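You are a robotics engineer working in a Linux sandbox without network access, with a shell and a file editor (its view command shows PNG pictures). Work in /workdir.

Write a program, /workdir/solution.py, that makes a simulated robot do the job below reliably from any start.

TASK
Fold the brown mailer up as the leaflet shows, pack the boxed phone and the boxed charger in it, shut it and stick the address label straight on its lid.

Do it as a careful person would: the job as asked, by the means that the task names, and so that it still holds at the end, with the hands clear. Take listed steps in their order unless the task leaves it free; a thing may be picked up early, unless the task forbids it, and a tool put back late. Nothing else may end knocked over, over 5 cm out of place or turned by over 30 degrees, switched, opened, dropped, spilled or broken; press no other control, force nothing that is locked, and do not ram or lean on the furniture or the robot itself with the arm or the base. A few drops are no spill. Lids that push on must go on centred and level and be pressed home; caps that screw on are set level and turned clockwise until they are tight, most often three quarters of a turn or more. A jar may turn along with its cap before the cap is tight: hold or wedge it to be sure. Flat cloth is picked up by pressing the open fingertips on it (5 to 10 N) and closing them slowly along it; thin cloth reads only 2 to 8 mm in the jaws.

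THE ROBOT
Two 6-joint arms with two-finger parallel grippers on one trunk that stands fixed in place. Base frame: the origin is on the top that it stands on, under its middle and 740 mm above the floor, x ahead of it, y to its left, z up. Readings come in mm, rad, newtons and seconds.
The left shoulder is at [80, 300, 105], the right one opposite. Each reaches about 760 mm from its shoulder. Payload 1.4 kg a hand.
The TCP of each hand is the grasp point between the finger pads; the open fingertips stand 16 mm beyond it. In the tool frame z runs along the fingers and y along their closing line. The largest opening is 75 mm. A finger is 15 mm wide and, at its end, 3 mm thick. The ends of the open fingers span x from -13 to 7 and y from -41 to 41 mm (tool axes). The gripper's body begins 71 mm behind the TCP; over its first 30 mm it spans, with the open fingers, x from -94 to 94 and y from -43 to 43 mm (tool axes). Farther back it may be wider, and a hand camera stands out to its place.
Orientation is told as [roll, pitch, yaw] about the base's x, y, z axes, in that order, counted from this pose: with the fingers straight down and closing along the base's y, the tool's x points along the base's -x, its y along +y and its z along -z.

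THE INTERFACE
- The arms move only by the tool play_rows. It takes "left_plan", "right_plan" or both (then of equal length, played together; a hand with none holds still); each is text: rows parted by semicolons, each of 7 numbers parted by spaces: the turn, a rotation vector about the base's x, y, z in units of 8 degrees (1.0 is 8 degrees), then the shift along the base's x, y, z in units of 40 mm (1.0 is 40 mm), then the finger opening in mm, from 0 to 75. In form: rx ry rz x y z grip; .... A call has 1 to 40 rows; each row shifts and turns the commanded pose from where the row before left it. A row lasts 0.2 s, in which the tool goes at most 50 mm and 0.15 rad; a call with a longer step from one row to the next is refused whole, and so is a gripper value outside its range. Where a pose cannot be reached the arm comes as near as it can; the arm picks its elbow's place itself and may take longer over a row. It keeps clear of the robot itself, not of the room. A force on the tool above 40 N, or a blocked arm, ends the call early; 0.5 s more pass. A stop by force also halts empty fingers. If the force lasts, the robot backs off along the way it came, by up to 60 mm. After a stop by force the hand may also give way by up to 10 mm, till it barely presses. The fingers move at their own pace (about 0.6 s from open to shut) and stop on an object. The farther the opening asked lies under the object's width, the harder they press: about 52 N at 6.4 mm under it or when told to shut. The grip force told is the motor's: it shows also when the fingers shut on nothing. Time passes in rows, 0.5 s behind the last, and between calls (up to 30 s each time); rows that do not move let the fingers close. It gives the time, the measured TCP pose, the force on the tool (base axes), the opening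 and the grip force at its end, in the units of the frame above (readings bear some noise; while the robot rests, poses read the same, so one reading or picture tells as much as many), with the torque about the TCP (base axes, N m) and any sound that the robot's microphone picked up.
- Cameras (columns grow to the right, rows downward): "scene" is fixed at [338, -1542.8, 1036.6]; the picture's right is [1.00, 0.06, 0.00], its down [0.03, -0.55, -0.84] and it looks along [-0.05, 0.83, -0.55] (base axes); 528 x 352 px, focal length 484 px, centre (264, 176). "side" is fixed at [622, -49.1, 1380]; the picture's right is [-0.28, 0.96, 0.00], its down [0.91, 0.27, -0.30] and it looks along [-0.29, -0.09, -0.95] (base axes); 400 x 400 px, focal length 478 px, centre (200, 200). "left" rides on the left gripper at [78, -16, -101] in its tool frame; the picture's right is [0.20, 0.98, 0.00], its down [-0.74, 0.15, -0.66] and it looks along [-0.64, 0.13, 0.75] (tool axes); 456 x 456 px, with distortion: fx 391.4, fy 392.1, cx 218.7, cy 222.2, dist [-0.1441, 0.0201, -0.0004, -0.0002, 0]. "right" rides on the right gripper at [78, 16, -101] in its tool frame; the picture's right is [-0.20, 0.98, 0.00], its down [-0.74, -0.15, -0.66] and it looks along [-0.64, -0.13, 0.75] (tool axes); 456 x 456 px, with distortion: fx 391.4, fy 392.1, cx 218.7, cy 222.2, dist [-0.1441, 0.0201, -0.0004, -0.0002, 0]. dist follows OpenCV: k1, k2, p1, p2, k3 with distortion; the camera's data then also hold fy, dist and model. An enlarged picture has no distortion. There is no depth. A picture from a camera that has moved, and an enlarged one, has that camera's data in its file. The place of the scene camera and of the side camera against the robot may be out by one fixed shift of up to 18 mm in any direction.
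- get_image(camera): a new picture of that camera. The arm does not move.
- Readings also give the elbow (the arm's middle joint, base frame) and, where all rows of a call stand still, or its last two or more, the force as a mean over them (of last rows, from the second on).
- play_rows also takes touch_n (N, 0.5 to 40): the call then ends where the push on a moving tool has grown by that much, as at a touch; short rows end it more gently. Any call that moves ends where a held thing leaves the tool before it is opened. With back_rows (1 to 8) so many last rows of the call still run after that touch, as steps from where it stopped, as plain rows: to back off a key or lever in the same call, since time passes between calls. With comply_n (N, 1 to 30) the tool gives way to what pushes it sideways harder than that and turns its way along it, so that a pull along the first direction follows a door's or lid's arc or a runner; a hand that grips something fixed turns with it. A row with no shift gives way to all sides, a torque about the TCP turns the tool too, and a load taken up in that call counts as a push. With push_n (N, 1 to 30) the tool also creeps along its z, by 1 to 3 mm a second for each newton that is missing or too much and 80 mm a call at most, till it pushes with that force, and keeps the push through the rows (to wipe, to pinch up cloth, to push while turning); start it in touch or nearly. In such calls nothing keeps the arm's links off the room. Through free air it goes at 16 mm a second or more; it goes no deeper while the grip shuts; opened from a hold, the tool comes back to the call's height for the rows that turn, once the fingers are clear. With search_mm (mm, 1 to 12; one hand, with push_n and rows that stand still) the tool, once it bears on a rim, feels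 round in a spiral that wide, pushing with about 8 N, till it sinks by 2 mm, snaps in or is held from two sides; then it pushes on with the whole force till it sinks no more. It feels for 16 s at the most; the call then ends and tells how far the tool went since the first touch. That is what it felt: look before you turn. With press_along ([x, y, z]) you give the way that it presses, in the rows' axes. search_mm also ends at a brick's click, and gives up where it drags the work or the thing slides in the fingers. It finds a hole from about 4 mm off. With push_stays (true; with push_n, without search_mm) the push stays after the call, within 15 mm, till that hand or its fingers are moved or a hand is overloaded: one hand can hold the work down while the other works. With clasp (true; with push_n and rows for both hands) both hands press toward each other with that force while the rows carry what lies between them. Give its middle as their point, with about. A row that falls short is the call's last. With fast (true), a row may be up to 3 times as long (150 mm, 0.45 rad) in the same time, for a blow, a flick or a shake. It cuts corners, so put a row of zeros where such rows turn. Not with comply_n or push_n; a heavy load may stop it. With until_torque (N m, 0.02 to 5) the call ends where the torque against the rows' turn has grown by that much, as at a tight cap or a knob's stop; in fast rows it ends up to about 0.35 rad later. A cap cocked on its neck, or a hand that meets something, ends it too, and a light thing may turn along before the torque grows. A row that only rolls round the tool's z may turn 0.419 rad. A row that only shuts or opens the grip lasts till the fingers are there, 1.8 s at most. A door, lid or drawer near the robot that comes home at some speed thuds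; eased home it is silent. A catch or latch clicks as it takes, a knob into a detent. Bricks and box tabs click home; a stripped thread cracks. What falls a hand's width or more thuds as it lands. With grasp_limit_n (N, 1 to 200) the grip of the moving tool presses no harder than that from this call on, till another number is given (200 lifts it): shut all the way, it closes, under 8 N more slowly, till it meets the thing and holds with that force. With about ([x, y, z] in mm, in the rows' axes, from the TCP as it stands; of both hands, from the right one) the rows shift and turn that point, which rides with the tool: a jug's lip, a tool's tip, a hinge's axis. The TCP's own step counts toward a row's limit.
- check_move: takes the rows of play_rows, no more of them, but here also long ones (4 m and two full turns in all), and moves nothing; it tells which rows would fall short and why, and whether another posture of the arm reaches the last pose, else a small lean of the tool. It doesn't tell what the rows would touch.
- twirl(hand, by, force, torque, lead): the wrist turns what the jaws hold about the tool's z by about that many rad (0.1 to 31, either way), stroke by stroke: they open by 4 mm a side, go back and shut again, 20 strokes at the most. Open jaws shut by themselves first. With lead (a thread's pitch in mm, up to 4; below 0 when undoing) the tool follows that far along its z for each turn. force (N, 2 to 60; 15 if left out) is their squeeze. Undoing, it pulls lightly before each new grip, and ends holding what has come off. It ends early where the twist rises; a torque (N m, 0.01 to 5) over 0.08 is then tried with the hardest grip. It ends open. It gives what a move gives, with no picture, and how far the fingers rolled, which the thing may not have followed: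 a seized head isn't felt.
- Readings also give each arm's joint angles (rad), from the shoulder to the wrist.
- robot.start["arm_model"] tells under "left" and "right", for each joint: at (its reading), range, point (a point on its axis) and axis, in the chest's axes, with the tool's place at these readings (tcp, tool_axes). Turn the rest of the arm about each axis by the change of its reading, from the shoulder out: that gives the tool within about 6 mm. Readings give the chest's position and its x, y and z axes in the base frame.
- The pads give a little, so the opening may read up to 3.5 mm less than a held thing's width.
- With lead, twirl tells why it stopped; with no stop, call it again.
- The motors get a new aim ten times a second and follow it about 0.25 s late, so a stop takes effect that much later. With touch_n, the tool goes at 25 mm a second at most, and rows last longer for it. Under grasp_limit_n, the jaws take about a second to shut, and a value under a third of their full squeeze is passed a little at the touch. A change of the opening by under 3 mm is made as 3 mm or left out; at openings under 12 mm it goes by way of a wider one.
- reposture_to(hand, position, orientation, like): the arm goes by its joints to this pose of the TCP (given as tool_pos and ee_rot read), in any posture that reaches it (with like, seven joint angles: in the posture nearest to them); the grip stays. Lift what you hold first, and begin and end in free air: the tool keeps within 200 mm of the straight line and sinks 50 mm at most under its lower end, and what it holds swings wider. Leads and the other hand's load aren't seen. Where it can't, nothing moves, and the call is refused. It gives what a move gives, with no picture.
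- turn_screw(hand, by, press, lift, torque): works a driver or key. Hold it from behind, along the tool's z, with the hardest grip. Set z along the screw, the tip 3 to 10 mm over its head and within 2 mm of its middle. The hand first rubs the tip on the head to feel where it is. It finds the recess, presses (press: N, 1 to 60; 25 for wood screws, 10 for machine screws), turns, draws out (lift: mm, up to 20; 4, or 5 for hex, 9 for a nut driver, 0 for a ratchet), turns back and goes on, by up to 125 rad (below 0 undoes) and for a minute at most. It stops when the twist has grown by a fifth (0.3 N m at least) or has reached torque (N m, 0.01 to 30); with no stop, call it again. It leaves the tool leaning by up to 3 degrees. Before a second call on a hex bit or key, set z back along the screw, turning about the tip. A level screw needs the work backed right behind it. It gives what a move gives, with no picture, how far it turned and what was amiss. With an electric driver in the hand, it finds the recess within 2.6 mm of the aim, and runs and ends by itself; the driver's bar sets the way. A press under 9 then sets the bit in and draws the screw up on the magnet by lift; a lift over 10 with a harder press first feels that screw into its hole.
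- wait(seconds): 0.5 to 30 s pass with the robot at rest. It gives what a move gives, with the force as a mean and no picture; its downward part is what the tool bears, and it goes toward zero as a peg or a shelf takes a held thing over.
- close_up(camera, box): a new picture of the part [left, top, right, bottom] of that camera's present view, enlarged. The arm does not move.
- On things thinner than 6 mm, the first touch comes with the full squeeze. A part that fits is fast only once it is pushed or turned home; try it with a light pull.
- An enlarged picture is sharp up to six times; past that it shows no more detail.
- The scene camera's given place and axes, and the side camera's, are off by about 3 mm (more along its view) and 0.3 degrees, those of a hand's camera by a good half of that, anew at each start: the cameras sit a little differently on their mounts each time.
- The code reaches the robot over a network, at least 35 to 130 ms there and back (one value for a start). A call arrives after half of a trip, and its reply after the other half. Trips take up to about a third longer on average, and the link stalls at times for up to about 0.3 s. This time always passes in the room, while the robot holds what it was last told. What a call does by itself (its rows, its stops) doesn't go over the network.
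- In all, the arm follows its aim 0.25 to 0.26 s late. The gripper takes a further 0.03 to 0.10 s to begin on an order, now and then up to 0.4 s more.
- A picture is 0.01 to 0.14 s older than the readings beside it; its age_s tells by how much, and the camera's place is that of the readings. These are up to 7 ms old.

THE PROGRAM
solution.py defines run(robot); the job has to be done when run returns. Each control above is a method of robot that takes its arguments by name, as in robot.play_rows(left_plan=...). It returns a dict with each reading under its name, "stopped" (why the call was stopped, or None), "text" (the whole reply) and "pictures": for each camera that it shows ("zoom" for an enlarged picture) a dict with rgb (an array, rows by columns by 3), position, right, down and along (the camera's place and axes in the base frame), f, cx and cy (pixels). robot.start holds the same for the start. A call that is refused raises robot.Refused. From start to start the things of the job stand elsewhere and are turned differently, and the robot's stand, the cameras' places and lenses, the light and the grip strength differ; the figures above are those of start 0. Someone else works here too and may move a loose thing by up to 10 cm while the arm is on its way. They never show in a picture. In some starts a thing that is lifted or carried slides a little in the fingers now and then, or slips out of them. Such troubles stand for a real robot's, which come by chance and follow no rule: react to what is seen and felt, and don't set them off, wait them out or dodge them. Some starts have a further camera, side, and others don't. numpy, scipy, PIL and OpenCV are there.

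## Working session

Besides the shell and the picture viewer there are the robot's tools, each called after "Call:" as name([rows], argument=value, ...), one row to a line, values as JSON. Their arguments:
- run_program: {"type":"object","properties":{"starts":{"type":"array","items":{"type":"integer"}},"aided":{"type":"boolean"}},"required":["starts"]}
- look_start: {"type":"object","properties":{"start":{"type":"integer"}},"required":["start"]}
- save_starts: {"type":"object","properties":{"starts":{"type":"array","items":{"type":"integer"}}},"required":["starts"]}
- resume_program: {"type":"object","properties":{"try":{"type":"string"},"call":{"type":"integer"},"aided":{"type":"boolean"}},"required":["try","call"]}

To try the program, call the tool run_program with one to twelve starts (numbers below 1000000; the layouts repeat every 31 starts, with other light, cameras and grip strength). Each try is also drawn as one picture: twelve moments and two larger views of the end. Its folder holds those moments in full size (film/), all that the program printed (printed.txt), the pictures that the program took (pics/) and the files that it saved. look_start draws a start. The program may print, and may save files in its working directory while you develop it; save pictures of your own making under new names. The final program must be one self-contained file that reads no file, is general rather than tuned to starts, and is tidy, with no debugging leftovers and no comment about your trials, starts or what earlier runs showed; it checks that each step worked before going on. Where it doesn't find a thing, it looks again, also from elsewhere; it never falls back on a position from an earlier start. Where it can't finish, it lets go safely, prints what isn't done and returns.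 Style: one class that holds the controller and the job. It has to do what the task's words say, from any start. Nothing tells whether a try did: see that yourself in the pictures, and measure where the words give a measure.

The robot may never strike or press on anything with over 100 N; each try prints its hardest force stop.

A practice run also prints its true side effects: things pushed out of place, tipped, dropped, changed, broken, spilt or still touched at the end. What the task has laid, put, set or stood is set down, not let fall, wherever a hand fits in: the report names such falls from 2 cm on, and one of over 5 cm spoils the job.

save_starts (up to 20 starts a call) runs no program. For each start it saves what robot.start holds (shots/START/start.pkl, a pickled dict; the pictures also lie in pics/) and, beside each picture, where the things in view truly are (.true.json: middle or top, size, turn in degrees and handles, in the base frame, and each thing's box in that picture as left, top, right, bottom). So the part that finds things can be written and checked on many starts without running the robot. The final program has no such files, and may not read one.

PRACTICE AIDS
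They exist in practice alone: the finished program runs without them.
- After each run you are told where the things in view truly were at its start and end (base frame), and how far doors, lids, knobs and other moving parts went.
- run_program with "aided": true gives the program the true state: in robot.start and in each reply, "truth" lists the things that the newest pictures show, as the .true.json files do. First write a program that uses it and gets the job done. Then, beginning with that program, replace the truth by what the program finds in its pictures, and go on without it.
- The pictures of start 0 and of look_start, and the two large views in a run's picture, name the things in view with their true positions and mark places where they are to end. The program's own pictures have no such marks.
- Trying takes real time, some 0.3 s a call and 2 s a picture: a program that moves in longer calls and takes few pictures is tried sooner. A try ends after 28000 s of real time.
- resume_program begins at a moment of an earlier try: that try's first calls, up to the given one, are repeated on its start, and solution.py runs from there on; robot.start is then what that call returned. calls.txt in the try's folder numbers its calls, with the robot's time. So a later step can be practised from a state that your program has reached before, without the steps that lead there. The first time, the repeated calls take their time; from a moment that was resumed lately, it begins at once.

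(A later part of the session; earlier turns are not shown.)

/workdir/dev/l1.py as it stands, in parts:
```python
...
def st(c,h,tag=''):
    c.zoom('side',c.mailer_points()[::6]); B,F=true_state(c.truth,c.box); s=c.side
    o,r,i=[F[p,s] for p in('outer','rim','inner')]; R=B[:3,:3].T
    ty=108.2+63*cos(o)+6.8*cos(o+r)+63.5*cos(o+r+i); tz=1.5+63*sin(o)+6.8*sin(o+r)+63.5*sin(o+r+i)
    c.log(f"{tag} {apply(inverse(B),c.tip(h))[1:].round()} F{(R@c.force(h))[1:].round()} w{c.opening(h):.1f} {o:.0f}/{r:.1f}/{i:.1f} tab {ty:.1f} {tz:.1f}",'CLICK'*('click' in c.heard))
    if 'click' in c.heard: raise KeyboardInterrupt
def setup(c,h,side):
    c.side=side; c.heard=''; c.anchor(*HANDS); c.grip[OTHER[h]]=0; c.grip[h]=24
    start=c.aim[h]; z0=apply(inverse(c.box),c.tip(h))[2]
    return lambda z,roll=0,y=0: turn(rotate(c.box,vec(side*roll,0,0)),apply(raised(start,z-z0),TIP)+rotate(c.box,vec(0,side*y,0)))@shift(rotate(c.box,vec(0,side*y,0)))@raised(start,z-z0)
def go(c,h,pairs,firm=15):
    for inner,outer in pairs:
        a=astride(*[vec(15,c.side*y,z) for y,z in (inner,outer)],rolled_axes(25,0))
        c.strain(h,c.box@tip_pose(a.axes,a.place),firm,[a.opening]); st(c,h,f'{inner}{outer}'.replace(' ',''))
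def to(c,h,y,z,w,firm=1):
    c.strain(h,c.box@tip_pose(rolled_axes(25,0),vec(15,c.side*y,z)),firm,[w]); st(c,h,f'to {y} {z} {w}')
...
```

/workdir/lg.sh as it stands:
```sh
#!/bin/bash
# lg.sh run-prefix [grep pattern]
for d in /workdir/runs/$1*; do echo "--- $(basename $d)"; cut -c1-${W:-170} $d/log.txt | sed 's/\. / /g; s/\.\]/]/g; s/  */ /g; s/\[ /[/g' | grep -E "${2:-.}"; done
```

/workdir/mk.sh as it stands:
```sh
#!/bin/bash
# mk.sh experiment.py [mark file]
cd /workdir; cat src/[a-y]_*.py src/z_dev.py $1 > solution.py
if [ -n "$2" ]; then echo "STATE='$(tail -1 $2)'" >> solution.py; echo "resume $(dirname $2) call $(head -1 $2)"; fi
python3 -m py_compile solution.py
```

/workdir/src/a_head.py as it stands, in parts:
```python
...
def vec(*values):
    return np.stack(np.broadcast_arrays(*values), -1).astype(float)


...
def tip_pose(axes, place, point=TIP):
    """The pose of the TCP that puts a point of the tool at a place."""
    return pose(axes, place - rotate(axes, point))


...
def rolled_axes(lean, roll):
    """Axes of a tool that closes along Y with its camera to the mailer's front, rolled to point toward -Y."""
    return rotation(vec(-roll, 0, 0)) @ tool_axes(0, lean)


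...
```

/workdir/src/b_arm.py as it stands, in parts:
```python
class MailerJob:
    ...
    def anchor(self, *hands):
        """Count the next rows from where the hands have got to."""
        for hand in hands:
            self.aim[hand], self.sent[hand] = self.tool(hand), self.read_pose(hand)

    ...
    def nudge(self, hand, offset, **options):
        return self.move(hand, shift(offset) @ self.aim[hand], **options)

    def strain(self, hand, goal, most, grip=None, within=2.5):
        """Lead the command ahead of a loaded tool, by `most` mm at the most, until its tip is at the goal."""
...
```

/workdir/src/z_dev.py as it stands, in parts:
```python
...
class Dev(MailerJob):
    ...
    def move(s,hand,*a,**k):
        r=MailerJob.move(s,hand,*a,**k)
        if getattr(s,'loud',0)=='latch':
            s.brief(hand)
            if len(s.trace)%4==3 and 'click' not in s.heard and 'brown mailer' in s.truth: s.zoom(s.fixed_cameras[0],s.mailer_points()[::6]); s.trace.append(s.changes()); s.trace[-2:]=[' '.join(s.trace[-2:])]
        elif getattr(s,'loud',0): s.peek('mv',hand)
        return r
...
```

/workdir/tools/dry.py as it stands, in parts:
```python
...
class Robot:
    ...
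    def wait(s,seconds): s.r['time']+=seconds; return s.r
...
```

```bash
cd /workdir && cat dev/l0.py > dev/l1.py; cat >> dev/l1.py <<'EOF'
def exp(c):
    h='left'; P=setup(c,h,-1); c.grip[h]=0
    go(c,h,[((84,94),(124,54)),((84,78),(114,50)),((91,68),(111,50)),((94,57),(110,46)),((95,51),(110,43))])
    c.anchor(h)
    c.move(h,grip=0,rest=6,grasp_limit_n=10); st(c,h,'sq')
    for k in range(3):
        c.nudge(h,vec(0,0,-7),step=2); st(c,h,'dn')
    c.wait(5); st(c,h,'wait')
    c.move(h,grip=24,rest=2,grasp_limit_n=200); c.anchor(h)
    go(c,h,[((88,30),(111,28))])
    G=lambda z,roll: c.box@tip_pose(rolled_axes(25,roll),vec(15,-106,z))
    c.move(h,G(24,4),step=4); st(c,h,'roll')
    c.move(h,grip=0,rest=3); st(c,h,'hard')
    c.move(h,grip=0,rest=4,grasp_limit_n=6); st(c,h,'6N')
    c.move(h,G(12,4),step=2); st(c,h,'dn')
    c.move(h,grip=0,rest=4,grasp_limit_n=4); st(c,h,'4N')
    c.move(h,grip=24,rest=2,grasp_limit_n=200); st(c,h,'open')
EOF
./mk.sh dev/l1.py runs/087_start157/mark_07.txt
```

```text
resume runs/087_start157 call 211
```

Call:
resume_program(try="087_start157", call=222, aided=true)

```text
start 157: the program ran to its end; ended at 606 s after 49 calls; force stops 0; side effects: post box is still touched; post box lid is still touched; picture: runs/095_start157/film.png
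truly, at the start (base frame, mm): brown mailer middle [251.0, -228.0, 2.0], turned 119.0 degrees; boxed phone middle [312.0, -614.0, 9.0], turned -166.0 degrees; brown mailer inside top [247.0, -230.0, 3.0], turned 119.0 degrees; boxed charger middle [173.0, -538.0, 10.0], turned 15.0 degrees; address label middle [240.0, 167.0, 75.0], turned 74.0 degrees; brown mailer left front ear middle [401.0, -298.0, 2.0], turned to -0.0 degrees (shut 90.0, open 0.0); brown mailer left outer wall middle [319.0, -350.0, 2.0], turned to 0.0 degrees (shut 90.0, open 0.0); brown mailer left wall top middle [336.0, -380.0, 2.0], turned to 0.0 degrees (shut 90.0, open 0.0); brown mailer left inner wall middle [353.0, -410.0, 2.0], turned to 0.0 degrees (shut 90.0, open 0.0); brown mailer front wall middle [336.0, -180.0, 2.0], turned to 0.0 degrees (shut 90.0, open 0.0); brown mailer left back ear middle [232.0, -393.0, 2.0], turned to 0.0 degrees (shut 90.0, open 0.0); label feeder middle [204.0, 177.0, 38.0], turned 74.0 degrees; brown mailer back wall middle [165.0, -276.0, 2.0], turned to -0.0 degrees (shut 90.0, open 0.0); brown mailer right front ear middle [269.0, -63.0, 2.0], turned to -0.0 degrees (shut 90.0, open 0.0); brown mailer right outer wall middle [182.0, -105.0, 2.0], turned to 0.0 degrees (shut 90.0, open 0.0); brown mailer left lid wing middle [138.0, -429.0, 2.0], turned to 0.0 degrees (shut 90.0, open 0.0)
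truly, at the end (base frame, mm): brown mailer middle [326.0, -182.0, 2.0], turned -111.0 degrees; boxed phone middle [312.0, -614.0, 9.0], turned -166.0 degrees; brown mailer inside top [329.0, -183.0, 3.0], turned -111.0 degrees; boxed charger middle [173.0, -538.0, 10.0], turned 15.0 degrees; address label middle [240.0, 167.0, 75.0], turned 74.0 degrees; brown mailer left front ear middle [329.0, -71.0, 31.0], turned to 90.0 degrees (shut 90.0, open 0.0); brown mailer left outer wall middle [364.0, -80.0, 33.0], turned to 89.8 degrees (shut 90.0, open 0.0); brown mailer left inner wall middle [362.0, -87.0, 35.0], turned to 105.6 degrees (shut 90.0, open 0.0); brown mailer left wall top middle [363.0, -84.0, 66.0], turned to 73.5 degrees (shut 90.0, open 0.0); brown mailer left back ear middle [401.0, -98.0, 35.0], turned to 89.6 degrees (shut 90.0, open 0.0); brown mailer front wall middle [264.0, -158.0, 33.0], turned to 91.2 degrees (shut 90.0, open 0.0); brown mailer back wall middle [391.0, -207.0, 33.0], turned to 83.7 degrees (shut 90.0, open 0.0); brown mailer right outer wall middle [276.0, -313.0, 2.0], turned to 0.3 degrees (shut 90.0, open 0.0); brown mailer right front ear middle [201.0, -271.0, 32.0], turned to -40.4 degrees (shut 90.0, open 0.0); brown mailer right back ear middle [361.0, -334.0, 30.0], turned to -35.9 degrees (shut 90.0, open 0.0); brown mailer right wall top middle [263.0, -345.0, 2.0], turned to -0.0 degrees (shut 90.0, open 0.0)
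truly, parts that move: brown mailer left front ear turns from 90 (shut) to 0 (open) degrees: -0 at the start, -0 to 106.8 on the way, 90 at the end; brown mailer left outer wall turns from 90 (shut) to 0 (open) degrees: 0 at the start, 0 to 90.9 on the way, 89.8 at the end; brown mailer left wall top turns from 90 (shut) to 0 (open) degrees: 0 at the start, 0 to 98.2 on the way, 73.5 at the end; brown mailer left inner wall turns from 90 (shut) to 0 (open) degrees: 0 at the start, 0 to 112.4 on the way, 105.6 at the end; brown mailer front wall turns from 90 (shut) to 0 (open) degrees: 0 at the start, 0 to 92 on the way, 91.2 at the end; brown mailer left back ear turns from 90 (shut) to 0 (open) degrees: 0 at the start, 0 to 94.8 on the way, 89.6 at the end; brown mailer back wall turns from 90 (shut) to 0 (open) degrees: -0 at the start, -0 to 85.8 on the way, 83.7 at the end; brown mailer right front ear turns from 90 (shut) to 0 (open) degrees: -0 at the start, -40.4 to -0 on the way, -40.4 at the end
```

```bash
cd /workdir; ./lg.sh 095 | tail -n +5
```

```text
(91,68)(111,50) [-101 61] F[-7 12] w26.8 90/69.0/14.4 tab 38.5 74.0 
 >> #225 568s stopped in row 2 (left hand): the held thing left the tool
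(94,57)(110,46) [-102 55] F[-14 22] w18.0 91/85.2/42.0 tab 50.5 26.0 
(95,51)(110,43) [-101 50] F[-10 20] w18.0 91/89.2/59.1 tab 67.9 10.1 
sq [-101 49] F[-10 20] w18.0 91/89.6/58.9 tab 68.1 10.0 
dn [-101 45] F[-12 23] w18.4 91/90.6/58.1 tab 68.3 9.8 
dn [-100 40] F[-11 25] w20.8 90/92.7/55.9 tab 68.3 9.6 
dn [-99 34] F[-11 25] w24.4 90/93.9/57.9 tab 71.4 7.8 
wait [-100 33] F[-11 24] w24.4 90/95.9/56.4 tab 71.9 7.3 
 >> #245 592s stopped in row 7 (left hand): the held thing left the tool
(88,30)(111,28) [-99 28] F[3 0] w23.6 89/72.4/100.8 tab 94.2 3.6 
roll [-105 25] F[-3 -1] w23.6 89/72.4/100.7 tab 94.1 3.7 
hard [-105 25] F[-4 1] w8.8 90/67.6/112.4 tab 101.9 3.5 
6N [-105 25] F[-4 0] w9.6 90/67.9/112.0 tab 101.8 3.5 
dn [-105 20] F[-2 9] w10.0 90/72.7/107.4 tab 101.8 3.0 
4N [-105 20] F[-1 9] w10.0 90/73.7/106.5 tab 101.9 2.9 
open [-106 15] F[-0 3] w23.8 90/73.5/105.6 tab 100.7 3.0 
end #260 606s real 100 cpu 1
```

```bash
cd /workdir && cat >> dev/l1.py <<'EOF'
    c.anchor(h); to(c,h,105,76,24); to(c,h,101,74,0)
    for k in range(7):
        if not c.nudge(h,vec(0,0,-4),step=2): break
        st(c,h,f'p{k}')
EOF
./mk.sh dev/l1.py runs/087_start157/mark_07.txt
```

```text
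resume runs/087_start157 call 211
```

Call:
resume_program(try="087_start157", call=222, aided=true)

```text
start 157: the program ran to its end; ended at 598 s after 44 calls; force stops 0; side effects: post box is still touched; post box left side is still touched; post box left inner is still touched; post box lid is still touched; picture: runs/096_start157/film.png
truly, at the start (base frame, mm): brown mailer middle [251.0, -228.0, 2.0], turned 119.0 degrees; boxed phone middle [312.0, -614.0, 9.0], turned -166.0 degrees; brown mailer inside top [247.0, -230.0, 3.0], turned 119.0 degrees; boxed charger middle [173.0, -538.0, 10.0], turned 15.0 degrees; address label middle [240.0, 167.0, 75.0], turned 74.0 degrees; brown mailer left front ear middle [401.0, -298.0, 2.0], turned to -0.0 degrees (shut 90.0, open 0.0); brown mailer left outer wall middle [319.0, -350.0, 2.0], turned to 0.0 degrees (shut 90.0, open 0.0); brown mailer left wall top middle [336.0, -380.0, 2.0], turned to 0.0 degrees (shut 90.0, open 0.0); brown mailer left inner wall middle [353.0, -410.0, 2.0], turned to 0.0 degrees (shut 90.0, open 0.0); brown mailer front wall middle [336.0, -180.0, 2.0], turned to 0.0 degrees (shut 90.0, open 0.0); brown mailer left back ear middle [232.0, -393.0, 2.0], turned to 0.0 degrees (shut 90.0, open 0.0); label feeder middle [204.0, 177.0, 38.0], turned 74.0 degrees; brown mailer back wall middle [165.0, -276.0, 2.0], turned to -0.0 degrees (shut 90.0, open 0.0); brown mailer right front ear middle [269.0, -63.0, 2.0], turned to -0.0 degrees (shut 90.0, open 0.0); brown mailer right outer wall middle [182.0, -105.0, 2.0], turned to 0.0 degrees (shut 90.0, open 0.0); brown mailer left lid wing middle [138.0, -429.0, 2.0], turned to 0.0 degrees (shut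 90.0, open 0.0)
truly, at the end (base frame, mm): brown mailer middle [326.0, -183.0, 2.0], turned -111.0 degrees; boxed phone middle [312.0, -614.0, 9.0], turned -166.0 degrees; brown mailer inside top [330.0, -184.0, 3.0], turned -111.0 degrees; boxed charger middle [173.0, -538.0, 10.0], turned 15.0 degrees; address label middle [240.0, 167.0, 75.0], turned 74.0 degrees; brown mailer left front ear middle [331.0, -72.0, 31.0], turned to 90.0 degrees (shut 90.0, open 0.0); brown mailer left inner wall middle [363.0, -88.0, 35.0], turned to 100.5 degrees (shut 90.0, open 0.0); brown mailer left outer wall middle [365.0, -82.0, 33.0], turned to 90.4 degrees (shut 90.0, open 0.0); brown mailer left wall top middle [364.0, -85.0, 65.0], turned to 79.8 degrees (shut 90.0, open 0.0); brown mailer left back ear middle [401.0, -99.0, 35.0], turned to 90.0 degrees (shut 90.0, open 0.0); brown mailer front wall middle [265.0, -159.0, 33.0], turned to 91.1 degrees (shut 90.0, open 0.0); brown mailer back wall middle [391.0, -208.0, 33.0], turned to 84.3 degrees (shut 90.0, open 0.0); brown mailer right outer wall middle [276.0, -313.0, 2.0], turned to 0.1 degrees (shut 90.0, open 0.0); brown mailer right front ear middle [201.0, -271.0, 32.0], turned to -40.4 degrees (shut 90.0, open 0.0); brown mailer right back ear middle [361.0, -334.0, 30.0], turned to -35.9 degrees (shut 90.0, open 0.0); brown mailer right wall top middle [263.0, -346.0, 2.0], turned to -0.0 degrees (shut 90.0, open 0.0)
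truly, parts that move: brown mailer left front ear turns from 90 (shut) to 0 (open) degrees: -0 at the start, -0 to 106.8 on the way, 90 at the end; brown mailer left outer wall turns from 90 (shut) to 0 (open) degrees: 0 at the start, 0 to 90.9 on the way, 90.4 at the end; brown mailer left wall top turns from 90 (shut) to 0 (open) degrees: 0 at the start, 0 to 95.5 on the way, 79.8 at the end; brown mailer left inner wall turns from 90 (shut) to 0 (open) degrees: 0 at the start, 0 to 111.2 on the way, 100.5 at the end; brown mailer front wall turns from 90 (shut) to 0 (open) degrees: 0 at the start, 0 to 92 on the way, 91.1 at the end; brown mailer left back ear turns from 90 (shut) to 0 (open) degrees: 0 at the start, 0 to 94.8 on the way, 90 at the end; brown mailer back wall turns from 90 (shut) to 0 (open) degrees: -0 at the start, -0 to 85.5 on the way, 84.3 at the end; brown mailer right front ear turns from 90 (shut) to 0 (open) degrees: -0 at the start, -40.4 to -0 on the way, -40.4 at the end
```

```bash
cd /workdir; ./lg.sh 096 | tail -n +12
```

```text
wait [-100 35] F[-11 23] w24.2 90/94.0/57.8 tab 71.4 7.7 
 >> #243 588s stopped in row 5 (left hand): the held thing left the tool
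(88,30)(111,28) [-98 29] F[4 1] w22.8 89/94.9/66.2 tab 80.9 4.3 
roll [-99 27] F[-4 3] w23.4 89/95.0/66.9 tab 81.7 4.0 
hard [-105 27] F[-5 5] w8.8 90/68.8/111.2 tab 101.8 3.4 
6N [-105 27] F[0 6] w9.6 90/73.4/106.8 tab 101.9 2.9 
 >> #254 598s heard: click, click
dn [-106 19] F[-1 10] w10.0 90/79.8/100.5 tab 101.8 2.2 CLICK
EXC KeyboardInterrupt() exp:2084>st:2059
end #255 598s real 98 cpu 1
```

```bash
cd /workdir && cat dev/l0.py > dev/l1.py; cat >> dev/l1.py <<'EOF'
def exp(c):
    h='left'; P=setup(c,h,-1)
    G=lambda z,roll: c.box@tip_pose(rolled_axes(25,roll),vec(15,-106,z))
    for z,n in ((30,6),(42,9),(48,12)):
        c.move(h,G(z,4),step=4)
        c.move(h,grip=0,rest=5,grasp_limit_n=20); st(c,h,'hard')
        c.move(h,G(z-6,4),step=2); st(c,h,'load')
        c.move(h,grip=0,rest=3,grasp_limit_n=n); st(c,h,f'{n}N')
        c.move(h,G(z-20,4),step=2); st(c,h,'dn')
        c.move(h,grip=24,rest=2,grasp_limit_n=200); st(c,h,'open')
    c.anchor(h); to(c,h,105,76,24); to(c,h,101,74,0)
    for k in range(7):
        if not c.nudge(h,vec(0,0,-4),step=2): break
        st(c,h,f'p{k}')
EOF
./mk.sh dev/l1.py runs/087_start157/mark_07.txt
```

```text
resume runs/087_start157 call 211
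```

Call:
resume_program(try="087_start157", call=239, aided=true)

```text
start 157: the program ran to its end; ended at 627 s after 55 calls; force stops 0; side effects: post box is still touched; post box left inner is still touched; post box lid is still touched; picture: runs/097_start157/film.png
truly, at the start (base frame, mm): brown mailer middle [251.0, -228.0, 2.0], turned 119.0 degrees; boxed phone middle [312.0, -614.0, 9.0], turned -166.0 degrees; brown mailer inside top [247.0, -230.0, 3.0], turned 119.0 degrees; boxed charger middle [173.0, -538.0, 10.0], turned 15.0 degrees; address label middle [240.0, 167.0, 75.0], turned 74.0 degrees; brown mailer left front ear middle [401.0, -298.0, 2.0], turned to -0.0 degrees (shut 90.0, open 0.0); brown mailer left outer wall middle [319.0, -350.0, 2.0], turned to 0.0 degrees (shut 90.0, open 0.0); brown mailer left wall top middle [336.0, -380.0, 2.0], turned to 0.0 degrees (shut 90.0, open 0.0); brown mailer left inner wall middle [353.0, -410.0, 2.0], turned to 0.0 degrees (shut 90.0, open 0.0); brown mailer front wall middle [336.0, -180.0, 2.0], turned to 0.0 degrees (shut 90.0, open 0.0); brown mailer left back ear middle [232.0, -393.0, 2.0], turned to 0.0 degrees (shut 90.0, open 0.0); label feeder middle [204.0, 177.0, 38.0], turned 74.0 degrees; brown mailer back wall middle [165.0, -276.0, 2.0], turned to -0.0 degrees (shut 90.0, open 0.0); brown mailer right front ear middle [269.0, -63.0, 2.0], turned to -0.0 degrees (shut 90.0, open 0.0); brown mailer right outer wall middle [182.0, -105.0, 2.0], turned to 0.0 degrees (shut 90.0, open 0.0); brown mailer left lid wing middle [138.0, -429.0, 2.0], turned to 0.0 degrees (shut 90.0, open 0.0)
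truly, at the end (base frame, mm): brown mailer middle [326.0, -180.0, 2.0], turned -111.0 degrees; boxed phone middle [312.0, -614.0, 9.0], turned -166.0 degrees; brown mailer inside top [330.0, -182.0, 3.0], turned -111.0 degrees; boxed charger middle [173.0, -538.0, 10.0], turned 15.0 degrees; address label middle [240.0, 167.0, 75.0], turned 74.0 degrees; brown mailer left inner wall middle [361.0, -89.0, 65.0], turned to 71.4 degrees (shut 90.0, open 0.0); brown mailer left wall top middle [372.0, -59.0, 63.0], turned to 43.6 degrees (shut 90.0, open 0.0); brown mailer left front ear middle [330.0, -69.0, 31.0], turned to 89.6 degrees (shut 90.0, open 0.0); brown mailer left outer wall middle [369.0, -68.0, 31.0], turned to 68.4 degrees (shut 90.0, open 0.0); brown mailer front wall middle [264.0, -157.0, 33.0], turned to 91.1 degrees (shut 90.0, open 0.0); brown mailer left back ear middle [398.0, -106.0, 34.0], turned to 109.4 degrees (shut 90.0, open 0.0); brown mailer back wall middle [391.0, -205.0, 33.0], turned to 84.8 degrees (shut 90.0, open 0.0); brown mailer right outer wall middle [276.0, -311.0, 2.0], turned to 0.7 degrees (shut 90.0, open 0.0); brown mailer right front ear middle [201.0, -269.0, 32.0], turned to -40.3 degrees (shut 90.0, open 0.0); brown mailer right back ear middle [361.0, -332.0, 30.0], turned to -35.9 degrees (shut 90.0, open 0.0); brown mailer right wall top middle [264.0, -344.0, 2.0], turned to -0.0 degrees (shut 90.0, open 0.0)
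truly, parts that move: brown mailer left front ear turns from 90 (shut) to 0 (open) degrees: -0 at the start, -0 to 90 on the way, 89.6 at the end; brown mailer left outer wall turns from 90 (shut) to 0 (open) degrees: 0 at the start, 0 to 90.4 on the way, 68.4 at the end; brown mailer left wall top turns from 90 (shut) to 0 (open) degrees: 0 at the start, 0 to 66.9 on the way, 43.6 at the end; brown mailer left inner wall turns from 90 (shut) to 0 (open) degrees: 0 at the start, 0 to 118.4 on the way, 71.4 at the end; brown mailer front wall turns from 90 (shut) to 0 (open) degrees: 0 at the start, 0 to 91.1 on the way, 91.1 at the end; brown mailer left back ear turns from 90 (shut) to 0 (open) degrees: 0 at the start, 0 to 109.4 on the way, 109.4 at the end; brown mailer back wall turns from 90 (shut) to 0 (open) degrees: -0 at the start, -0 to 84.8 on the way, 84.8 at the end; brown mailer right front ear turns from 90 (shut) to 0 (open) degrees: -0 at the start, -40.4 to -0 on the way, -40.3 at the end
```

```bash
cd /workdir; ./lg.sh 097
```

```text
--- 097_start157
hard [-105 32] F[-2 1] w9.2 90/66.8/113.1 tab 101.8 3.6 
load [-106 31] F[1 11] w9.2 90/66.7/113.2 tab 101.8 3.6 
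6N [-106 31] F[1 11] w9.2 90/66.7/113.2 tab 101.8 3.6 
dn [-106 26] F[-3 26] w9.0 90/66.9/113.0 tab 101.8 3.6 
open [-105 12] F[-0 6] w24.0 90/66.7/104.9 tab 92.7 4.5 
hard [-104 41] F[-0 -1] w9.0 90/63.2/116.5 tab 101.8 4.0 
load [-105 40] F[1 8] w9.0 90/62.9/116.8 tab 101.8 4.1 
9N [-104 40] F[1 7] w9.0 90/62.9/116.8 tab 101.8 4.1 
dn [-105 36] F[-2 24] w8.8 90/62.9/116.8 tab 101.8 4.1 
open [-105 25] F[-0 6] w24.0 89/64.5/105.4 tab 91.0 5.1 
hard [-105 48] F[-1 0] w8.8 90/61.5/118.2 tab 101.9 4.2 
load [-105 46] F[1 8] w8.8 90/61.2/118.4 tab 101.8 4.2 
12N [-105 46] F[1 9] w8.8 90/61.2/118.4 tab 101.8 4.2 
dn [-104 43] F[-2 24] w8.8 90/61.2/118.4 tab 101.8 4.2 
open [-105 30] F[0 5] w23.8 89/64.1/104.7 tab 89.8 5.4 
to 105 76 24 [-107 73] F[-1 -0] w23.8 78/44.5/71.0 tab 56.2 54.3 
to 101 74 0 [-103 73] F[-2 -1] w0.0 55/43.8/70.1 tab 81.2 72.1 
p0 [-102 71] F[0 6] w0.0 55/44.4/71.4 tab 80.2 69.8 
p1 [-101 70] F[-2 6] w0.0 58/44.3/71.4 tab 77.3 68.6 
p2 [-98 69] F[2 13] w0.0 61/44.0/71.4 tab 73.6 67.2 
p3 [-96 68] F[1 16] w0.0 64/43.8/71.5 tab 70.5 65.5 
p4 [-94 67] F[-0 18] w0.0 65/43.7/71.5 tab 68.8 64.6 
p5 [-93 66] F[-0 22] w0.0 67/43.6/71.5 tab 66.7 63.4 
p6 [-92 63] F[0 25] w0.0 68/43.6/71.4 tab 65.5 62.6 
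end #266 627s real 104 cpu 2
```

```bash
cd /workdir && sed -i 's/w{c.opening(h):.1f} {o/w{c.opening(h):.1f} g{c.reading[h+"_grip_force"]:.0f} {o/; s/c.log(f"{tag} {apply/c.log(f"""{tag} {apply/; s/tab {ty:.1f} {tz:.1f}",/tab {ty:.1f} {tz:.1f}""",/' dev/l0.py && cat dev/l0.py > dev/l1.py; cat >> dev/l1.py <<'EOF'
def exp(c):
    h='left'; P=setup(c,h,-1)
    G=lambda z,roll: c.box@tip_pose(rolled_axes(25,roll),vec(15,-106,z))
    for z,n in ((28,6),(28,4),(28,9),(28,2),(28,12)):
        c.move(h,G(z,4),step=4)
        c.move(h,grip=0,rest=3); st(c,h,'hard')
        c.move(h,G(z-5,4),step=2)
        c.move(h,grip=0,rest=4,grasp_limit_n=n); st(c,h,f'{n}N')
        c.move(h,G(z-18,4),step=2); st(c,h,'dn')
        c.move(h,grip=24,rest=2,grasp_limit_n=200)
EOF
./mk.sh dev/l1.py runs/087_start157/mark_07.txt
```

```text
resume runs/087_start157 call 211
```

Call:
resume_program(try="087_start157", call=239, aided=true)

```text
start 157: the program ran to its end; ended at 626 s after 45 calls; force stops 0; side effects: post box is still touched; post box left inner is still touched; post box lid is still touched; picture: runs/098_start157/film.png
truly, at the start (base frame, mm): brown mailer middle [251.0, -228.0, 2.0], turned 119.0 degrees; boxed phone middle [312.0, -614.0, 9.0], turned -166.0 degrees; brown mailer inside top [247.0, -230.0, 3.0], turned 119.0 degrees; boxed charger middle [173.0, -538.0, 10.0], turned 15.0 degrees; address label middle [240.0, 167.0, 75.0], turned 74.0 degrees; brown mailer left front ear middle [401.0, -298.0, 2.0], turned to -0.0 degrees (shut 90.0, open 0.0); brown mailer left outer wall middle [319.0, -350.0, 2.0], turned to 0.0 degrees (shut 90.0, open 0.0); brown mailer left wall top middle [336.0, -380.0, 2.0], turned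 to 0.0 degrees (shut 90.0, open 0.0); brown mailer left inner wall middle [353.0, -410.0, 2.0], turned to 0.0 degrees (shut 90.0, open 0.0); brown mailer front wall middle [336.0, -180.0, 2.0], turned to 0.0 degrees (shut 90.0, open 0.0); brown mailer left back ear middle [232.0, -393.0, 2.0], turned to 0.0 degrees (shut 90.0, open 0.0); label feeder middle [204.0, 177.0, 38.0], turned 74.0 degrees; brown mailer back wall middle [165.0, -276.0, 2.0], turned to -0.0 degrees (shut 90.0, open 0.0); brown mailer right front ear middle [269.0, -63.0, 2.0], turned to -0.0 degrees (shut 90.0, open 0.0); brown mailer right outer wall middle [182.0, -105.0, 2.0], turned to 0.0 degrees (shut 90.0, open 0.0); brown mailer left lid wing middle [138.0, -429.0, 2.0], turned to 0.0 degrees (shut 90.0, open 0.0)
truly, at the end (base frame, mm): brown mailer middle [326.0, -180.0, 2.0], turned -111.0 degrees; boxed phone middle [312.0, -614.0, 9.0], turned -166.0 degrees; brown mailer inside top [330.0, -182.0, 3.0], turned -111.0 degrees; boxed charger middle [173.0, -538.0, 10.0], turned 15.0 degrees; address label middle [240.0, 167.0, 75.0], turned 74.0 degrees; brown mailer left front ear middle [331.0, -69.0, 31.0], turned to 89.6 degrees (shut 90.0, open 0.0); brown mailer left outer wall middle [366.0, -79.0, 33.0], turned to 89.6 degrees (shut 90.0, open 0.0); brown mailer left inner wall middle [362.0, -88.0, 37.0], turned to 108.8 degrees (shut 90.0, open 0.0); brown mailer left wall top middle [365.0, -82.0, 66.0], turned to 63.9 degrees (shut 90.0, open 0.0); brown mailer front wall middle [265.0, -156.0, 33.0], turned to 90.9 degrees (shut 90.0, open 0.0); brown mailer back wall middle [392.0, -206.0, 33.0], turned to 83.2 degrees (shut 90.0, open 0.0); brown mailer right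 outer wall middle [276.0, -311.0, 2.0], turned to 0.7 degrees (shut 90.0, open 0.0); brown mailer right front ear middle [201.0, -269.0, 32.0], turned to -40.3 degrees (shut 90.0, open 0.0); brown mailer right back ear middle [361.0, -332.0, 29.0], turned to -35.9 degrees (shut 90.0, open 0.0); brown mailer right wall top middle [263.0, -343.0, 2.0], turned to -0.0 degrees (shut 90.0, open 0.0); brown mailer lid middle [441.0, -225.0, 107.0], turned to -41.5 degrees (shut 90.0, open 0.0)
truly, parts that move: brown mailer left front ear turns from 90 (shut) to 0 (open) degrees: -0 at the start, -0 to 90 on the way, 89.6 at the end; brown mailer left outer wall turns from 90 (shut) to 0 (open) degrees: 0 at the start, 0 to 90.4 on the way, 89.6 at the end; brown mailer left wall top turns from 90 (shut) to 0 (open) degrees: 0 at the start, 0 to 66.9 on the way, 63.9 at the end; brown mailer left inner wall turns from 90 (shut) to 0 (open) degrees: 0 at the start, 0 to 117.7 on the way, 108.8 at the end; brown mailer front wall turns from 90 (shut) to 0 (open) degrees: 0 at the start, 0 to 91.1 on the way, 90.9 at the end; brown mailer left back ear turns from 90 (shut) to 0 (open) degrees: 0 at the start, 0 to 90 on the way, 90 at the end; brown mailer back wall turns from 90 (shut) to 0 (open) degrees: -0 at the start, -0 to 83.4 on the way, 83.2 at the end; brown mailer right front ear turns from 90 (shut) to 0 (open) degrees: -0 at the start, -40.4 to -0 on the way, -40.3 at the end
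```

```bash
cd /workdir; ./lg.sh 098
```

```text
--- 098_start157
hard [-105 30] F[-4 1] w8.8 g53 90/66.9/113.0 tab 101.8 3.6 
6N [-105 29] F[-1 8] w9.6 g9 90/66.4/113.5 tab 101.8 3.7 
dn [-107 20] F[-0 13] w10.4 g9 90/66.6/113.3 tab 101.8 3.7 
hard [-104 27] F[-4 -0] w8.8 g54 90/64.1/115.7 tab 101.8 3.9 
4N [-105 26] F[1 6] w9.6 g7 90/64.0/115.8 tab 101.8 3.9 
dn [-106 17] F[-1 9] w10.0 g6 90/64.4/115.4 tab 101.8 3.9 
hard [-104 27] F[-4 -1] w8.8 g55 90/62.4/117.3 tab 101.8 4.1 
9N [-105 26] F[-0 5] w9.4 g11 90/62.8/116.9 tab 101.8 4.1 
dn [-106 21] F[-2 17] w10.0 g12 90/64.3/115.4 tab 101.7 3.9 
hard [-104 26] F[-4 -0] w8.8 g54 90/62.1/117.6 tab 101.8 4.1 
2N [-105 25] F[2 5] w9.6 g7 90/62.3/117.4 tab 101.8 4.1 
dn [-105 16] F[-1 8] w10.0 g4 90/63.4/116.3 tab 101.8 4.0 
hard [-105 26] F[-3 -0] w8.8 g54 90/62.3/117.5 tab 101.9 4.1 
12N [-105 26] F[0 5] w9.2 g14 90/62.1/117.5 tab 101.7 4.1 
dn [-107 22] F[-0 20] w9.6 g15 90/63.3/116.4 tab 101.8 4.0 
end #256 625s real 87 cpu 1
```

```bash
cd /workdir && cat dev/l0.py > dev/l1.py; cat >> dev/l1.py <<'EOF'
def cycle(c,h,stroke):
    G=lambda z,roll: c.box@tip_pose(rolled_axes(25,roll),vec(15,-105.5,z))
    go(c,h,[((94,57),(110,46)),((95,51),(110,43))])
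    c.move(h,rest=25,push_n=20,press_along=[0,0,-1]); st(c,h,'push')
    go(c,h,[((88,30),(111,28))],5)
    c.strain(h,G(26,5),1,[24]); st(c,h,'roll')
    c.move(h,G(20,5),grip=0,step=1.5); st(c,h,'hard')
    c.move(h,grip=0,rest=4,grasp_limit_n=6); st(c,h,'6N')
    if stroke: c.move(h,G(8,5),step=2); st(c,h,'dn')
    c.move(h,grip=24,rest=2,grasp_limit_n=200); st(c,h,'open')
    go(c,h,[((88,50),(111,44)),((91,66),(111,50))],5)
def exp(c):
    h='left'; P=setup(c,h,-1); c.grip[h]=0
    go(c,h,[((84,94),(124,54)),((84,78),(114,50)),((91,68),(111,50))])
    cycle(c,h,False); cycle(c,h,True); cycle(c,h,True)
EOF
./mk.sh dev/l1.py runs/087_start157/mark_07.txt
```

```text
resume runs/087_start157 call 211
```

Call:
resume_program(try="087_start157", call=222, aided=true)

```text
start 157: the program ran to its end; ended at 590 s after 35 calls; force stops 0; side effects: post box is still touched; post box left side is still touched; post box left inner is still touched; post box lid is still touched; picture: runs/099_start157/film.png
truly, at the start (base frame, mm): brown mailer middle [251.0, -228.0, 2.0], turned 119.0 degrees; boxed phone middle [312.0, -614.0, 9.0], turned -166.0 degrees; brown mailer inside top [247.0, -230.0, 3.0], turned 119.0 degrees; boxed charger middle [173.0, -538.0, 10.0], turned 15.0 degrees; address label middle [240.0, 167.0, 75.0], turned 74.0 degrees; brown mailer left front ear middle [401.0, -298.0, 2.0], turned to -0.0 degrees (shut 90.0, open 0.0); brown mailer left outer wall middle [319.0, -350.0, 2.0], turned to 0.0 degrees (shut 90.0, open 0.0); brown mailer left wall top middle [336.0, -380.0, 2.0], turned to 0.0 degrees (shut 90.0, open 0.0); brown mailer left inner wall middle [353.0, -410.0, 2.0], turned to 0.0 degrees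 (shut 90.0, open 0.0); brown mailer front wall middle [336.0, -180.0, 2.0], turned to 0.0 degrees (shut 90.0, open 0.0); brown mailer left back ear middle [232.0, -393.0, 2.0], turned to 0.0 degrees (shut 90.0, open 0.0); label feeder middle [204.0, 177.0, 38.0], turned 74.0 degrees; brown mailer back wall middle [165.0, -276.0, 2.0], turned to -0.0 degrees (shut 90.0, open 0.0); brown mailer right front ear middle [269.0, -63.0, 2.0], turned to -0.0 degrees (shut 90.0, open 0.0); brown mailer right outer wall middle [182.0, -105.0, 2.0], turned to 0.0 degrees (shut 90.0, open 0.0); brown mailer left lid wing middle [138.0, -429.0, 2.0], turned to 0.0 degrees (shut 90.0, open 0.0)
truly, at the end (base frame, mm): brown mailer middle [326.0, -182.0, 2.0], turned -111.0 degrees; boxed phone middle [312.0, -614.0, 9.0], turned -166.0 degrees; brown mailer inside top [330.0, -184.0, 3.0], turned -111.0 degrees; boxed charger middle [173.0, -538.0, 10.0], turned 15.0 degrees; address label middle [240.0, 167.0, 75.0], turned 74.0 degrees; brown mailer left front ear middle [330.0, -72.0, 31.0], turned to 90.0 degrees (shut 90.0, open 0.0); brown mailer left inner wall middle [363.0, -88.0, 35.0], turned to 100.8 degrees (shut 90.0, open 0.0); brown mailer left outer wall middle [365.0, -82.0, 33.0], turned to 90.4 degrees (shut 90.0, open 0.0); brown mailer left wall top middle [364.0, -85.0, 65.0], turned to 79.5 degrees (shut 90.0, open 0.0); brown mailer left back ear middle [401.0, -99.0, 35.0], turned to 90.0 degrees (shut 90.0, open 0.0); brown mailer front wall middle [265.0, -159.0, 33.0], turned to 91.0 degrees (shut 90.0, open 0.0); brown mailer back wall middle [391.0, -208.0, 33.0], turned to 84.2 degrees (shut 90.0, open 0.0); brown mailer right outer wall middle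 [276.0, -313.0, 2.0], turned to 0.1 degrees (shut 90.0, open 0.0); brown mailer right front ear middle [200.0, -271.0, 32.0], turned to -40.4 degrees (shut 90.0, open 0.0); brown mailer right back ear middle [361.0, -334.0, 30.0], turned to -35.9 degrees (shut 90.0, open 0.0); brown mailer right wall top middle [263.0, -346.0, 2.0], turned to -0.0 degrees (shut 90.0, open 0.0)
truly, parts that move: brown mailer left front ear turns from 90 (shut) to 0 (open) degrees: -0 at the start, -0 to 106.1 on the way, 90 at the end; brown mailer left outer wall turns from 90 (shut) to 0 (open) degrees: 0 at the start, 0 to 90.9 on the way, 90.4 at the end; brown mailer left wall top turns from 90 (shut) to 0 (open) degrees: 0 at the start, 0 to 90.5 on the way, 79.5 at the end; brown mailer left inner wall turns from 90 (shut) to 0 (open) degrees: 0 at the start, 0 to 111.2 on the way, 100.8 at the end; brown mailer front wall turns from 90 (shut) to 0 (open) degrees: 0 at the start, 0 to 92 on the way, 91 at the end; brown mailer left back ear turns from 90 (shut) to 0 (open) degrees: 0 at the start, 0 to 94.5 on the way, 90 at the end; brown mailer back wall turns from 90 (shut) to 0 (open) degrees: -0 at the start, -0 to 84.6 on the way, 84.2 at the end; brown mailer right front ear turns from 90 (shut) to 0 (open) degrees: -0 at the start, -40.4 to -0 on the way, -40.4 at the end
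```

```bash
cd /workdir; ./lg.sh 099 | tail -n +4 | grep -v 'left the tool'
```

```text
(91,68)(111,50) [-101 61] F[-5 9] w27.6 g5 90/67.9/16.0 tab 38.5 73.6 
(94,57)(110,46) [-101 54] F[-12 17] w18.0 g12 91/82.2/58.4 tab 61.0 15.9 
(95,51)(110,43) [-101 51] F[-10 20] w17.8 g10 91/87.4/60.5 tab 67.6 10.6 
push [-101 50] F[-10 21] w18.0 g11 91/89.7/58.9 tab 68.2 9.9 
(88,30)(111,28) [-98 27] F[-0 -2] w21.8 g2 89/90.4/72.8 tab 83.1 4.1 
roll [-100 26] F[-1 5] w22.8 g5 90/88.5/75.4 tab 83.8 3.8 
hard [-104 25] F[-6 14] w9.2 g54 90/68.8/111.2 tab 101.8 3.4 
 >> #245 590s heard: click, click
6N [-105 23] F[-3 10] w10.6 g7 90/79.5/100.8 tab 101.8 2.2 CLICK
EXC KeyboardInterrupt() exp:2084>cycle:2077>st:2059
end #246 590s real 86 cpu 1
```

```bash
cd /workdir && cat dev/l0.py > dev/l1.py; cat >> dev/l1.py <<'EOF'
def cycle(c,h,push):
    G=lambda z,roll: c.box@tip_pose(rolled_axes(25,roll),vec(15,-105.5,z))
    go(c,h,[((94,57),(110,46)),((95,51),(110,43))])
    c.move(h,rest=25,push_n=push,press_along=[0,0,-1]); st(c,h,'push')
    go(c,h,[((88,30),(111,28))],5)
    c.strain(h,G(28,5),1,[24])
    c.move(h,G(18,5),grip=0,step=2); st(c,h,'hard')
    c.move(h,grip=0,rest=4,grasp_limit_n=6); st(c,h,'6N')
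    c.move(h,G(8,5),step=2); st(c,h,'dn')
    c.move(h,grip=24,rest=2,grasp_limit_n=200); st(c,h,'open')
    go(c,h,[((88,50),(111,44)),((91,66),(111,50))],5)
def exp(c):
    h='left'; P=setup(c,h,-1)
    c.move(h,grip=0,rest=3); st(c,h,'ruin'); c.move(h,grip=24,rest=2)
    go(c,h,[((88,50),(111,44)),((91,66),(111,50))],5)
    cycle(c,h,22); cycle(c,h,26); cycle(c,h,29)
EOF
./mk.sh dev/l1.py runs/087_start157/mark_07.txt
```

```text
resume runs/087_start157 call 211
```

Call:
resume_program(try="087_start157", call=239, aided=true)

```text
start 157: the program ran to its end; ended at 694 s after 110 calls; force stops 1, the hardest at 40 N; side effects: post box is still touched; post box left side is still touched; post box left inner is still touched; picture: runs/100_start157/film.png
truly, at the start (base frame, mm): brown mailer middle [251.0, -228.0, 2.0], turned 119.0 degrees; boxed phone middle [312.0, -614.0, 9.0], turned -166.0 degrees; brown mailer inside top [247.0, -230.0, 3.0], turned 119.0 degrees; boxed charger middle [173.0, -538.0, 10.0], turned 15.0 degrees; address label middle [240.0, 167.0, 75.0], turned 74.0 degrees; brown mailer left front ear middle [401.0, -298.0, 2.0], turned to -0.0 degrees (shut 90.0, open 0.0); brown mailer left outer wall middle [319.0, -350.0, 2.0], turned to 0.0 degrees (shut 90.0, open 0.0); brown mailer left wall top middle [336.0, -380.0, 2.0], turned to 0.0 degrees (shut 90.0, open 0.0); brown mailer left inner wall middle [353.0, -410.0, 2.0], turned to 0.0 degrees (shut 90.0, open 0.0); brown mailer front wall middle [336.0, -180.0, 2.0], turned to 0.0 degrees (shut 90.0, open 0.0); brown mailer left back ear middle [232.0, -393.0, 2.0], turned to 0.0 degrees (shut 90.0, open 0.0); label feeder middle [204.0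, 177.0, 38.0], turned 74.0 degrees; brown mailer back wall middle [165.0, -276.0, 2.0], turned to -0.0 degrees (shut 90.0, open 0.0); brown mailer right front ear middle [269.0, -63.0, 2.0], turned to -0.0 degrees (shut 90.0, open 0.0); brown mailer right outer wall middle [182.0, -105.0, 2.0], turned to 0.0 degrees (shut 90.0, open 0.0); brown mailer left lid wing middle [138.0, -429.0, 2.0], turned to 0.0 degrees (shut 90.0, open 0.0)
truly, at the end (base frame, mm): brown mailer middle [330.0, -180.0, 2.0], turned -111.0 degrees; boxed phone middle [312.0, -614.0, 9.0], turned -166.0 degrees; brown mailer inside top [334.0, -182.0, 3.0], turned -111.0 degrees; boxed charger middle [173.0, -538.0, 10.0], turned 15.0 degrees; address label middle [240.0, 167.0, 75.0], turned 74.0 degrees; brown mailer left front ear middle [333.0, -69.0, 32.0], turned to 89.6 degrees (shut 90.0, open 0.0); brown mailer left wall top middle [368.0, -79.0, 67.0], turned to 51.2 degrees (shut 90.0, open 0.0); brown mailer left outer wall middle [369.0, -78.0, 34.0], turned to 87.7 degrees (shut 90.0, open 0.0); brown mailer left inner wall middle [361.0, -99.0, 44.0], turned to 95.5 degrees (shut 90.0, open 0.0); brown mailer front wall middle [268.0, -157.0, 33.0], turned to 90.9 degrees (shut 90.0, open 0.0); brown mailer left back ear middle [405.0, -96.0, 36.0], turned to 89.2 degrees (shut 90.0, open 0.0); brown mailer back wall middle [396.0, -205.0, 33.0], turned to 83.2 degrees (shut 90.0, open 0.0); brown mailer right outer wall middle [281.0, -312.0, 2.0], turned to 0.4 degrees (shut 90.0, open 0.0); brown mailer right front ear middle [205.0, -270.0, 32.0], turned to -40.3 degrees (shut 90.0, open 0.0); brown mailer right back ear middle [367.0, -332.0, 29.0], turned to -36.0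 degrees (shut 90.0, open 0.0); brown mailer right wall top middle [269.0, -344.0, 2.0], turned to -0.1 degrees (shut 90.0, open 0.0)
truly, parts that move: brown mailer left front ear turns from 90 (shut) to 0 (open) degrees: -0 at the start, -0 to 90.3 on the way, 89.6 at the end; brown mailer left outer wall turns from 90 (shut) to 0 (open) degrees: 0 at the start, 0 to 90.4 on the way, 87.7 at the end; brown mailer left wall top turns from 90 (shut) to 0 (open) degrees: 0 at the start, 0 to 74.1 on the way, 51.2 at the end; brown mailer left inner wall turns from 90 (shut) to 0 (open) degrees: 0 at the start, 0 to 125.3 on the way, 95.5 at the end; brown mailer front wall turns from 90 (shut) to 0 (open) degrees: 0 at the start, 0 to 91.1 on the way, 90.9 at the end; brown mailer left back ear turns from 90 (shut) to 0 (open) degrees: 0 at the start, 0 to 91.1 on the way, 89.2 at the end; brown mailer back wall turns from 90 (shut) to 0 (open) degrees: -0 at the start, -0 to 83.7 on the way, 83.2 at the end; brown mailer right front ear turns from 90 (shut) to 0 (open) degrees: -0 at the start, -40.4 to -0 on the way, -40.3 at the end
```

```bash
cd /workdir; ./lg.sh 100 | grep -v 'left the tool'
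```

```text
--- 100_start157
ruin [-105 33] F[-1 0] w8.4 g54 90/68.8/111.2 tab 101.9 3.5 
(88,50)(111,44) [-100 47] F[-2 -1] w23.8 g2 88/59.0/88.8 tab 69.1 15.8 
(91,66)(111,50) [-103 54] F[-1 -3] w24.0 g2 87/54.4/83.0 tab 61.0 24.6 
(94,57)(110,46) [-101 52] F[-12 17] w17.2 g43 89/52.2/102.7 tab 76.1 12.0 
(95,51)(110,43) [-101 47] F[-11 23] w15.6 g50 89/60.7/108.4 tab 90.3 5.7 
push [-101 49] F[-11 23] w15.6 g50 90/60.6/109.2 tab 91.1 5.5 
(88,30)(111,28) [-98 29] F[1 0] w22.8 g1 89/65.9/96.2 tab 82.6 7.4 
hard [-104 28] F[-5 15] w9.2 g54 90/67.4/112.6 tab 101.9 3.6 
6N [-105 26] F[-3 11] w10.4 g6 90/67.4/112.5 tab 101.8 3.6 
dn [-105 19] F[-2 11] w10.8 g8 90/67.4/112.5 tab 101.8 3.6 
open [-102 11] F[-1 3] w23.6 g1 89/65.3/105.0 tab 91.4 4.9 
(88,50)(111,44) [-100 47] F[-3 -0] w23.8 g1 88/55.8/91.7 tab 69.0 16.2 
(91,66)(111,50) [-102 53] F[-1 -2] w24.0 g2 87/53.9/86.8 tab 63.5 21.7 
(94,57)(110,46) [-102 52] F[-8 9] w18.2 g45 88/51.7/102.0 tab 75.0 12.8 
(95,51)(110,43) [-102 48] F[-6 4] w18.4 g16 88/67.9/90.0 tab 78.2 9.0 
push [-101 39] F[-12 25] w19.0 g22 89/74.1/90.5 tab 84.9 5.6 
(88,30)(111,28) [-98 14] F[1 1] w22.4 g1 89/66.8/100.0 tab 87.5 5.7 
hard [-105 9] F[-4 16] w9.0 g54 90/66.0/113.9 tab 101.9 3.7 
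6N [-105 7] F[-4 12] w10.4 g6 90/66.4/113.5 tab 101.8 3.7 
dn [-105 3] F[-3 25] w10.4 g7 90/66.6/113.3 tab 101.8 3.7 
open [-111 4] F[-3 25] w23.6 g0 90/66.6/113.2 tab 101.7 3.7 
(88,50)(111,44) [-100 28] F[2 -0] w23.8 g0 89/61.0/100.3 tab 82.0 8.2 
(91,66)(111,50) [-100 35] F[9 1] w30.4 g53 88/40.7/109.5 tab 72.7 15.7 
(94,57)(110,46) [-101 36] F[2 -3] w26.4 g44 89/38.9/115.4 tab 76.6 13.2 
(95,51)(110,43) [-101 35] F[1 3] w21.8 g52 89/39.9/120.0 tab 82.1 10.4 
push [-99 28] F[-5 28] w22.8 g54 90/32.5/125.3 tab 80.6 11.6 
(88,30)(111,28) [-100 3] F[-7 17] w22.8 g0 90/62.4/108.2 tab 91.8 5.1 
 >> #306 680s stopped in row 3 (right hand): the force on the tool passed its limit at 40 N
hard [-105 7] F[-1 11] w9.0 g53 90/62.1/117.6 tab 101.8 4.1 
6N [-106 7] F[-4 6] w9.6 g9 90/62.4/117.3 tab 101.8 4.1 
dn [-106 7] F[-5 1] w10.6 g9 90/62.5/117.2 tab 101.8 4.1 
open [-109 8] F[-4 3] w23.6 g0 90/62.2/115.9 tab 100.1 4.2 
(88,50)(111,44) [-101 43] F[-4 0] w23.8 g2 88/53.5/97.9 tab 72.7 13.9 
(91,66)(111,50) [-102 49] F[1 -4] w24.4 g5 88/51.2/95.5 tab 68.6 17.3 
end #321 694s real 209 cpu 2
```

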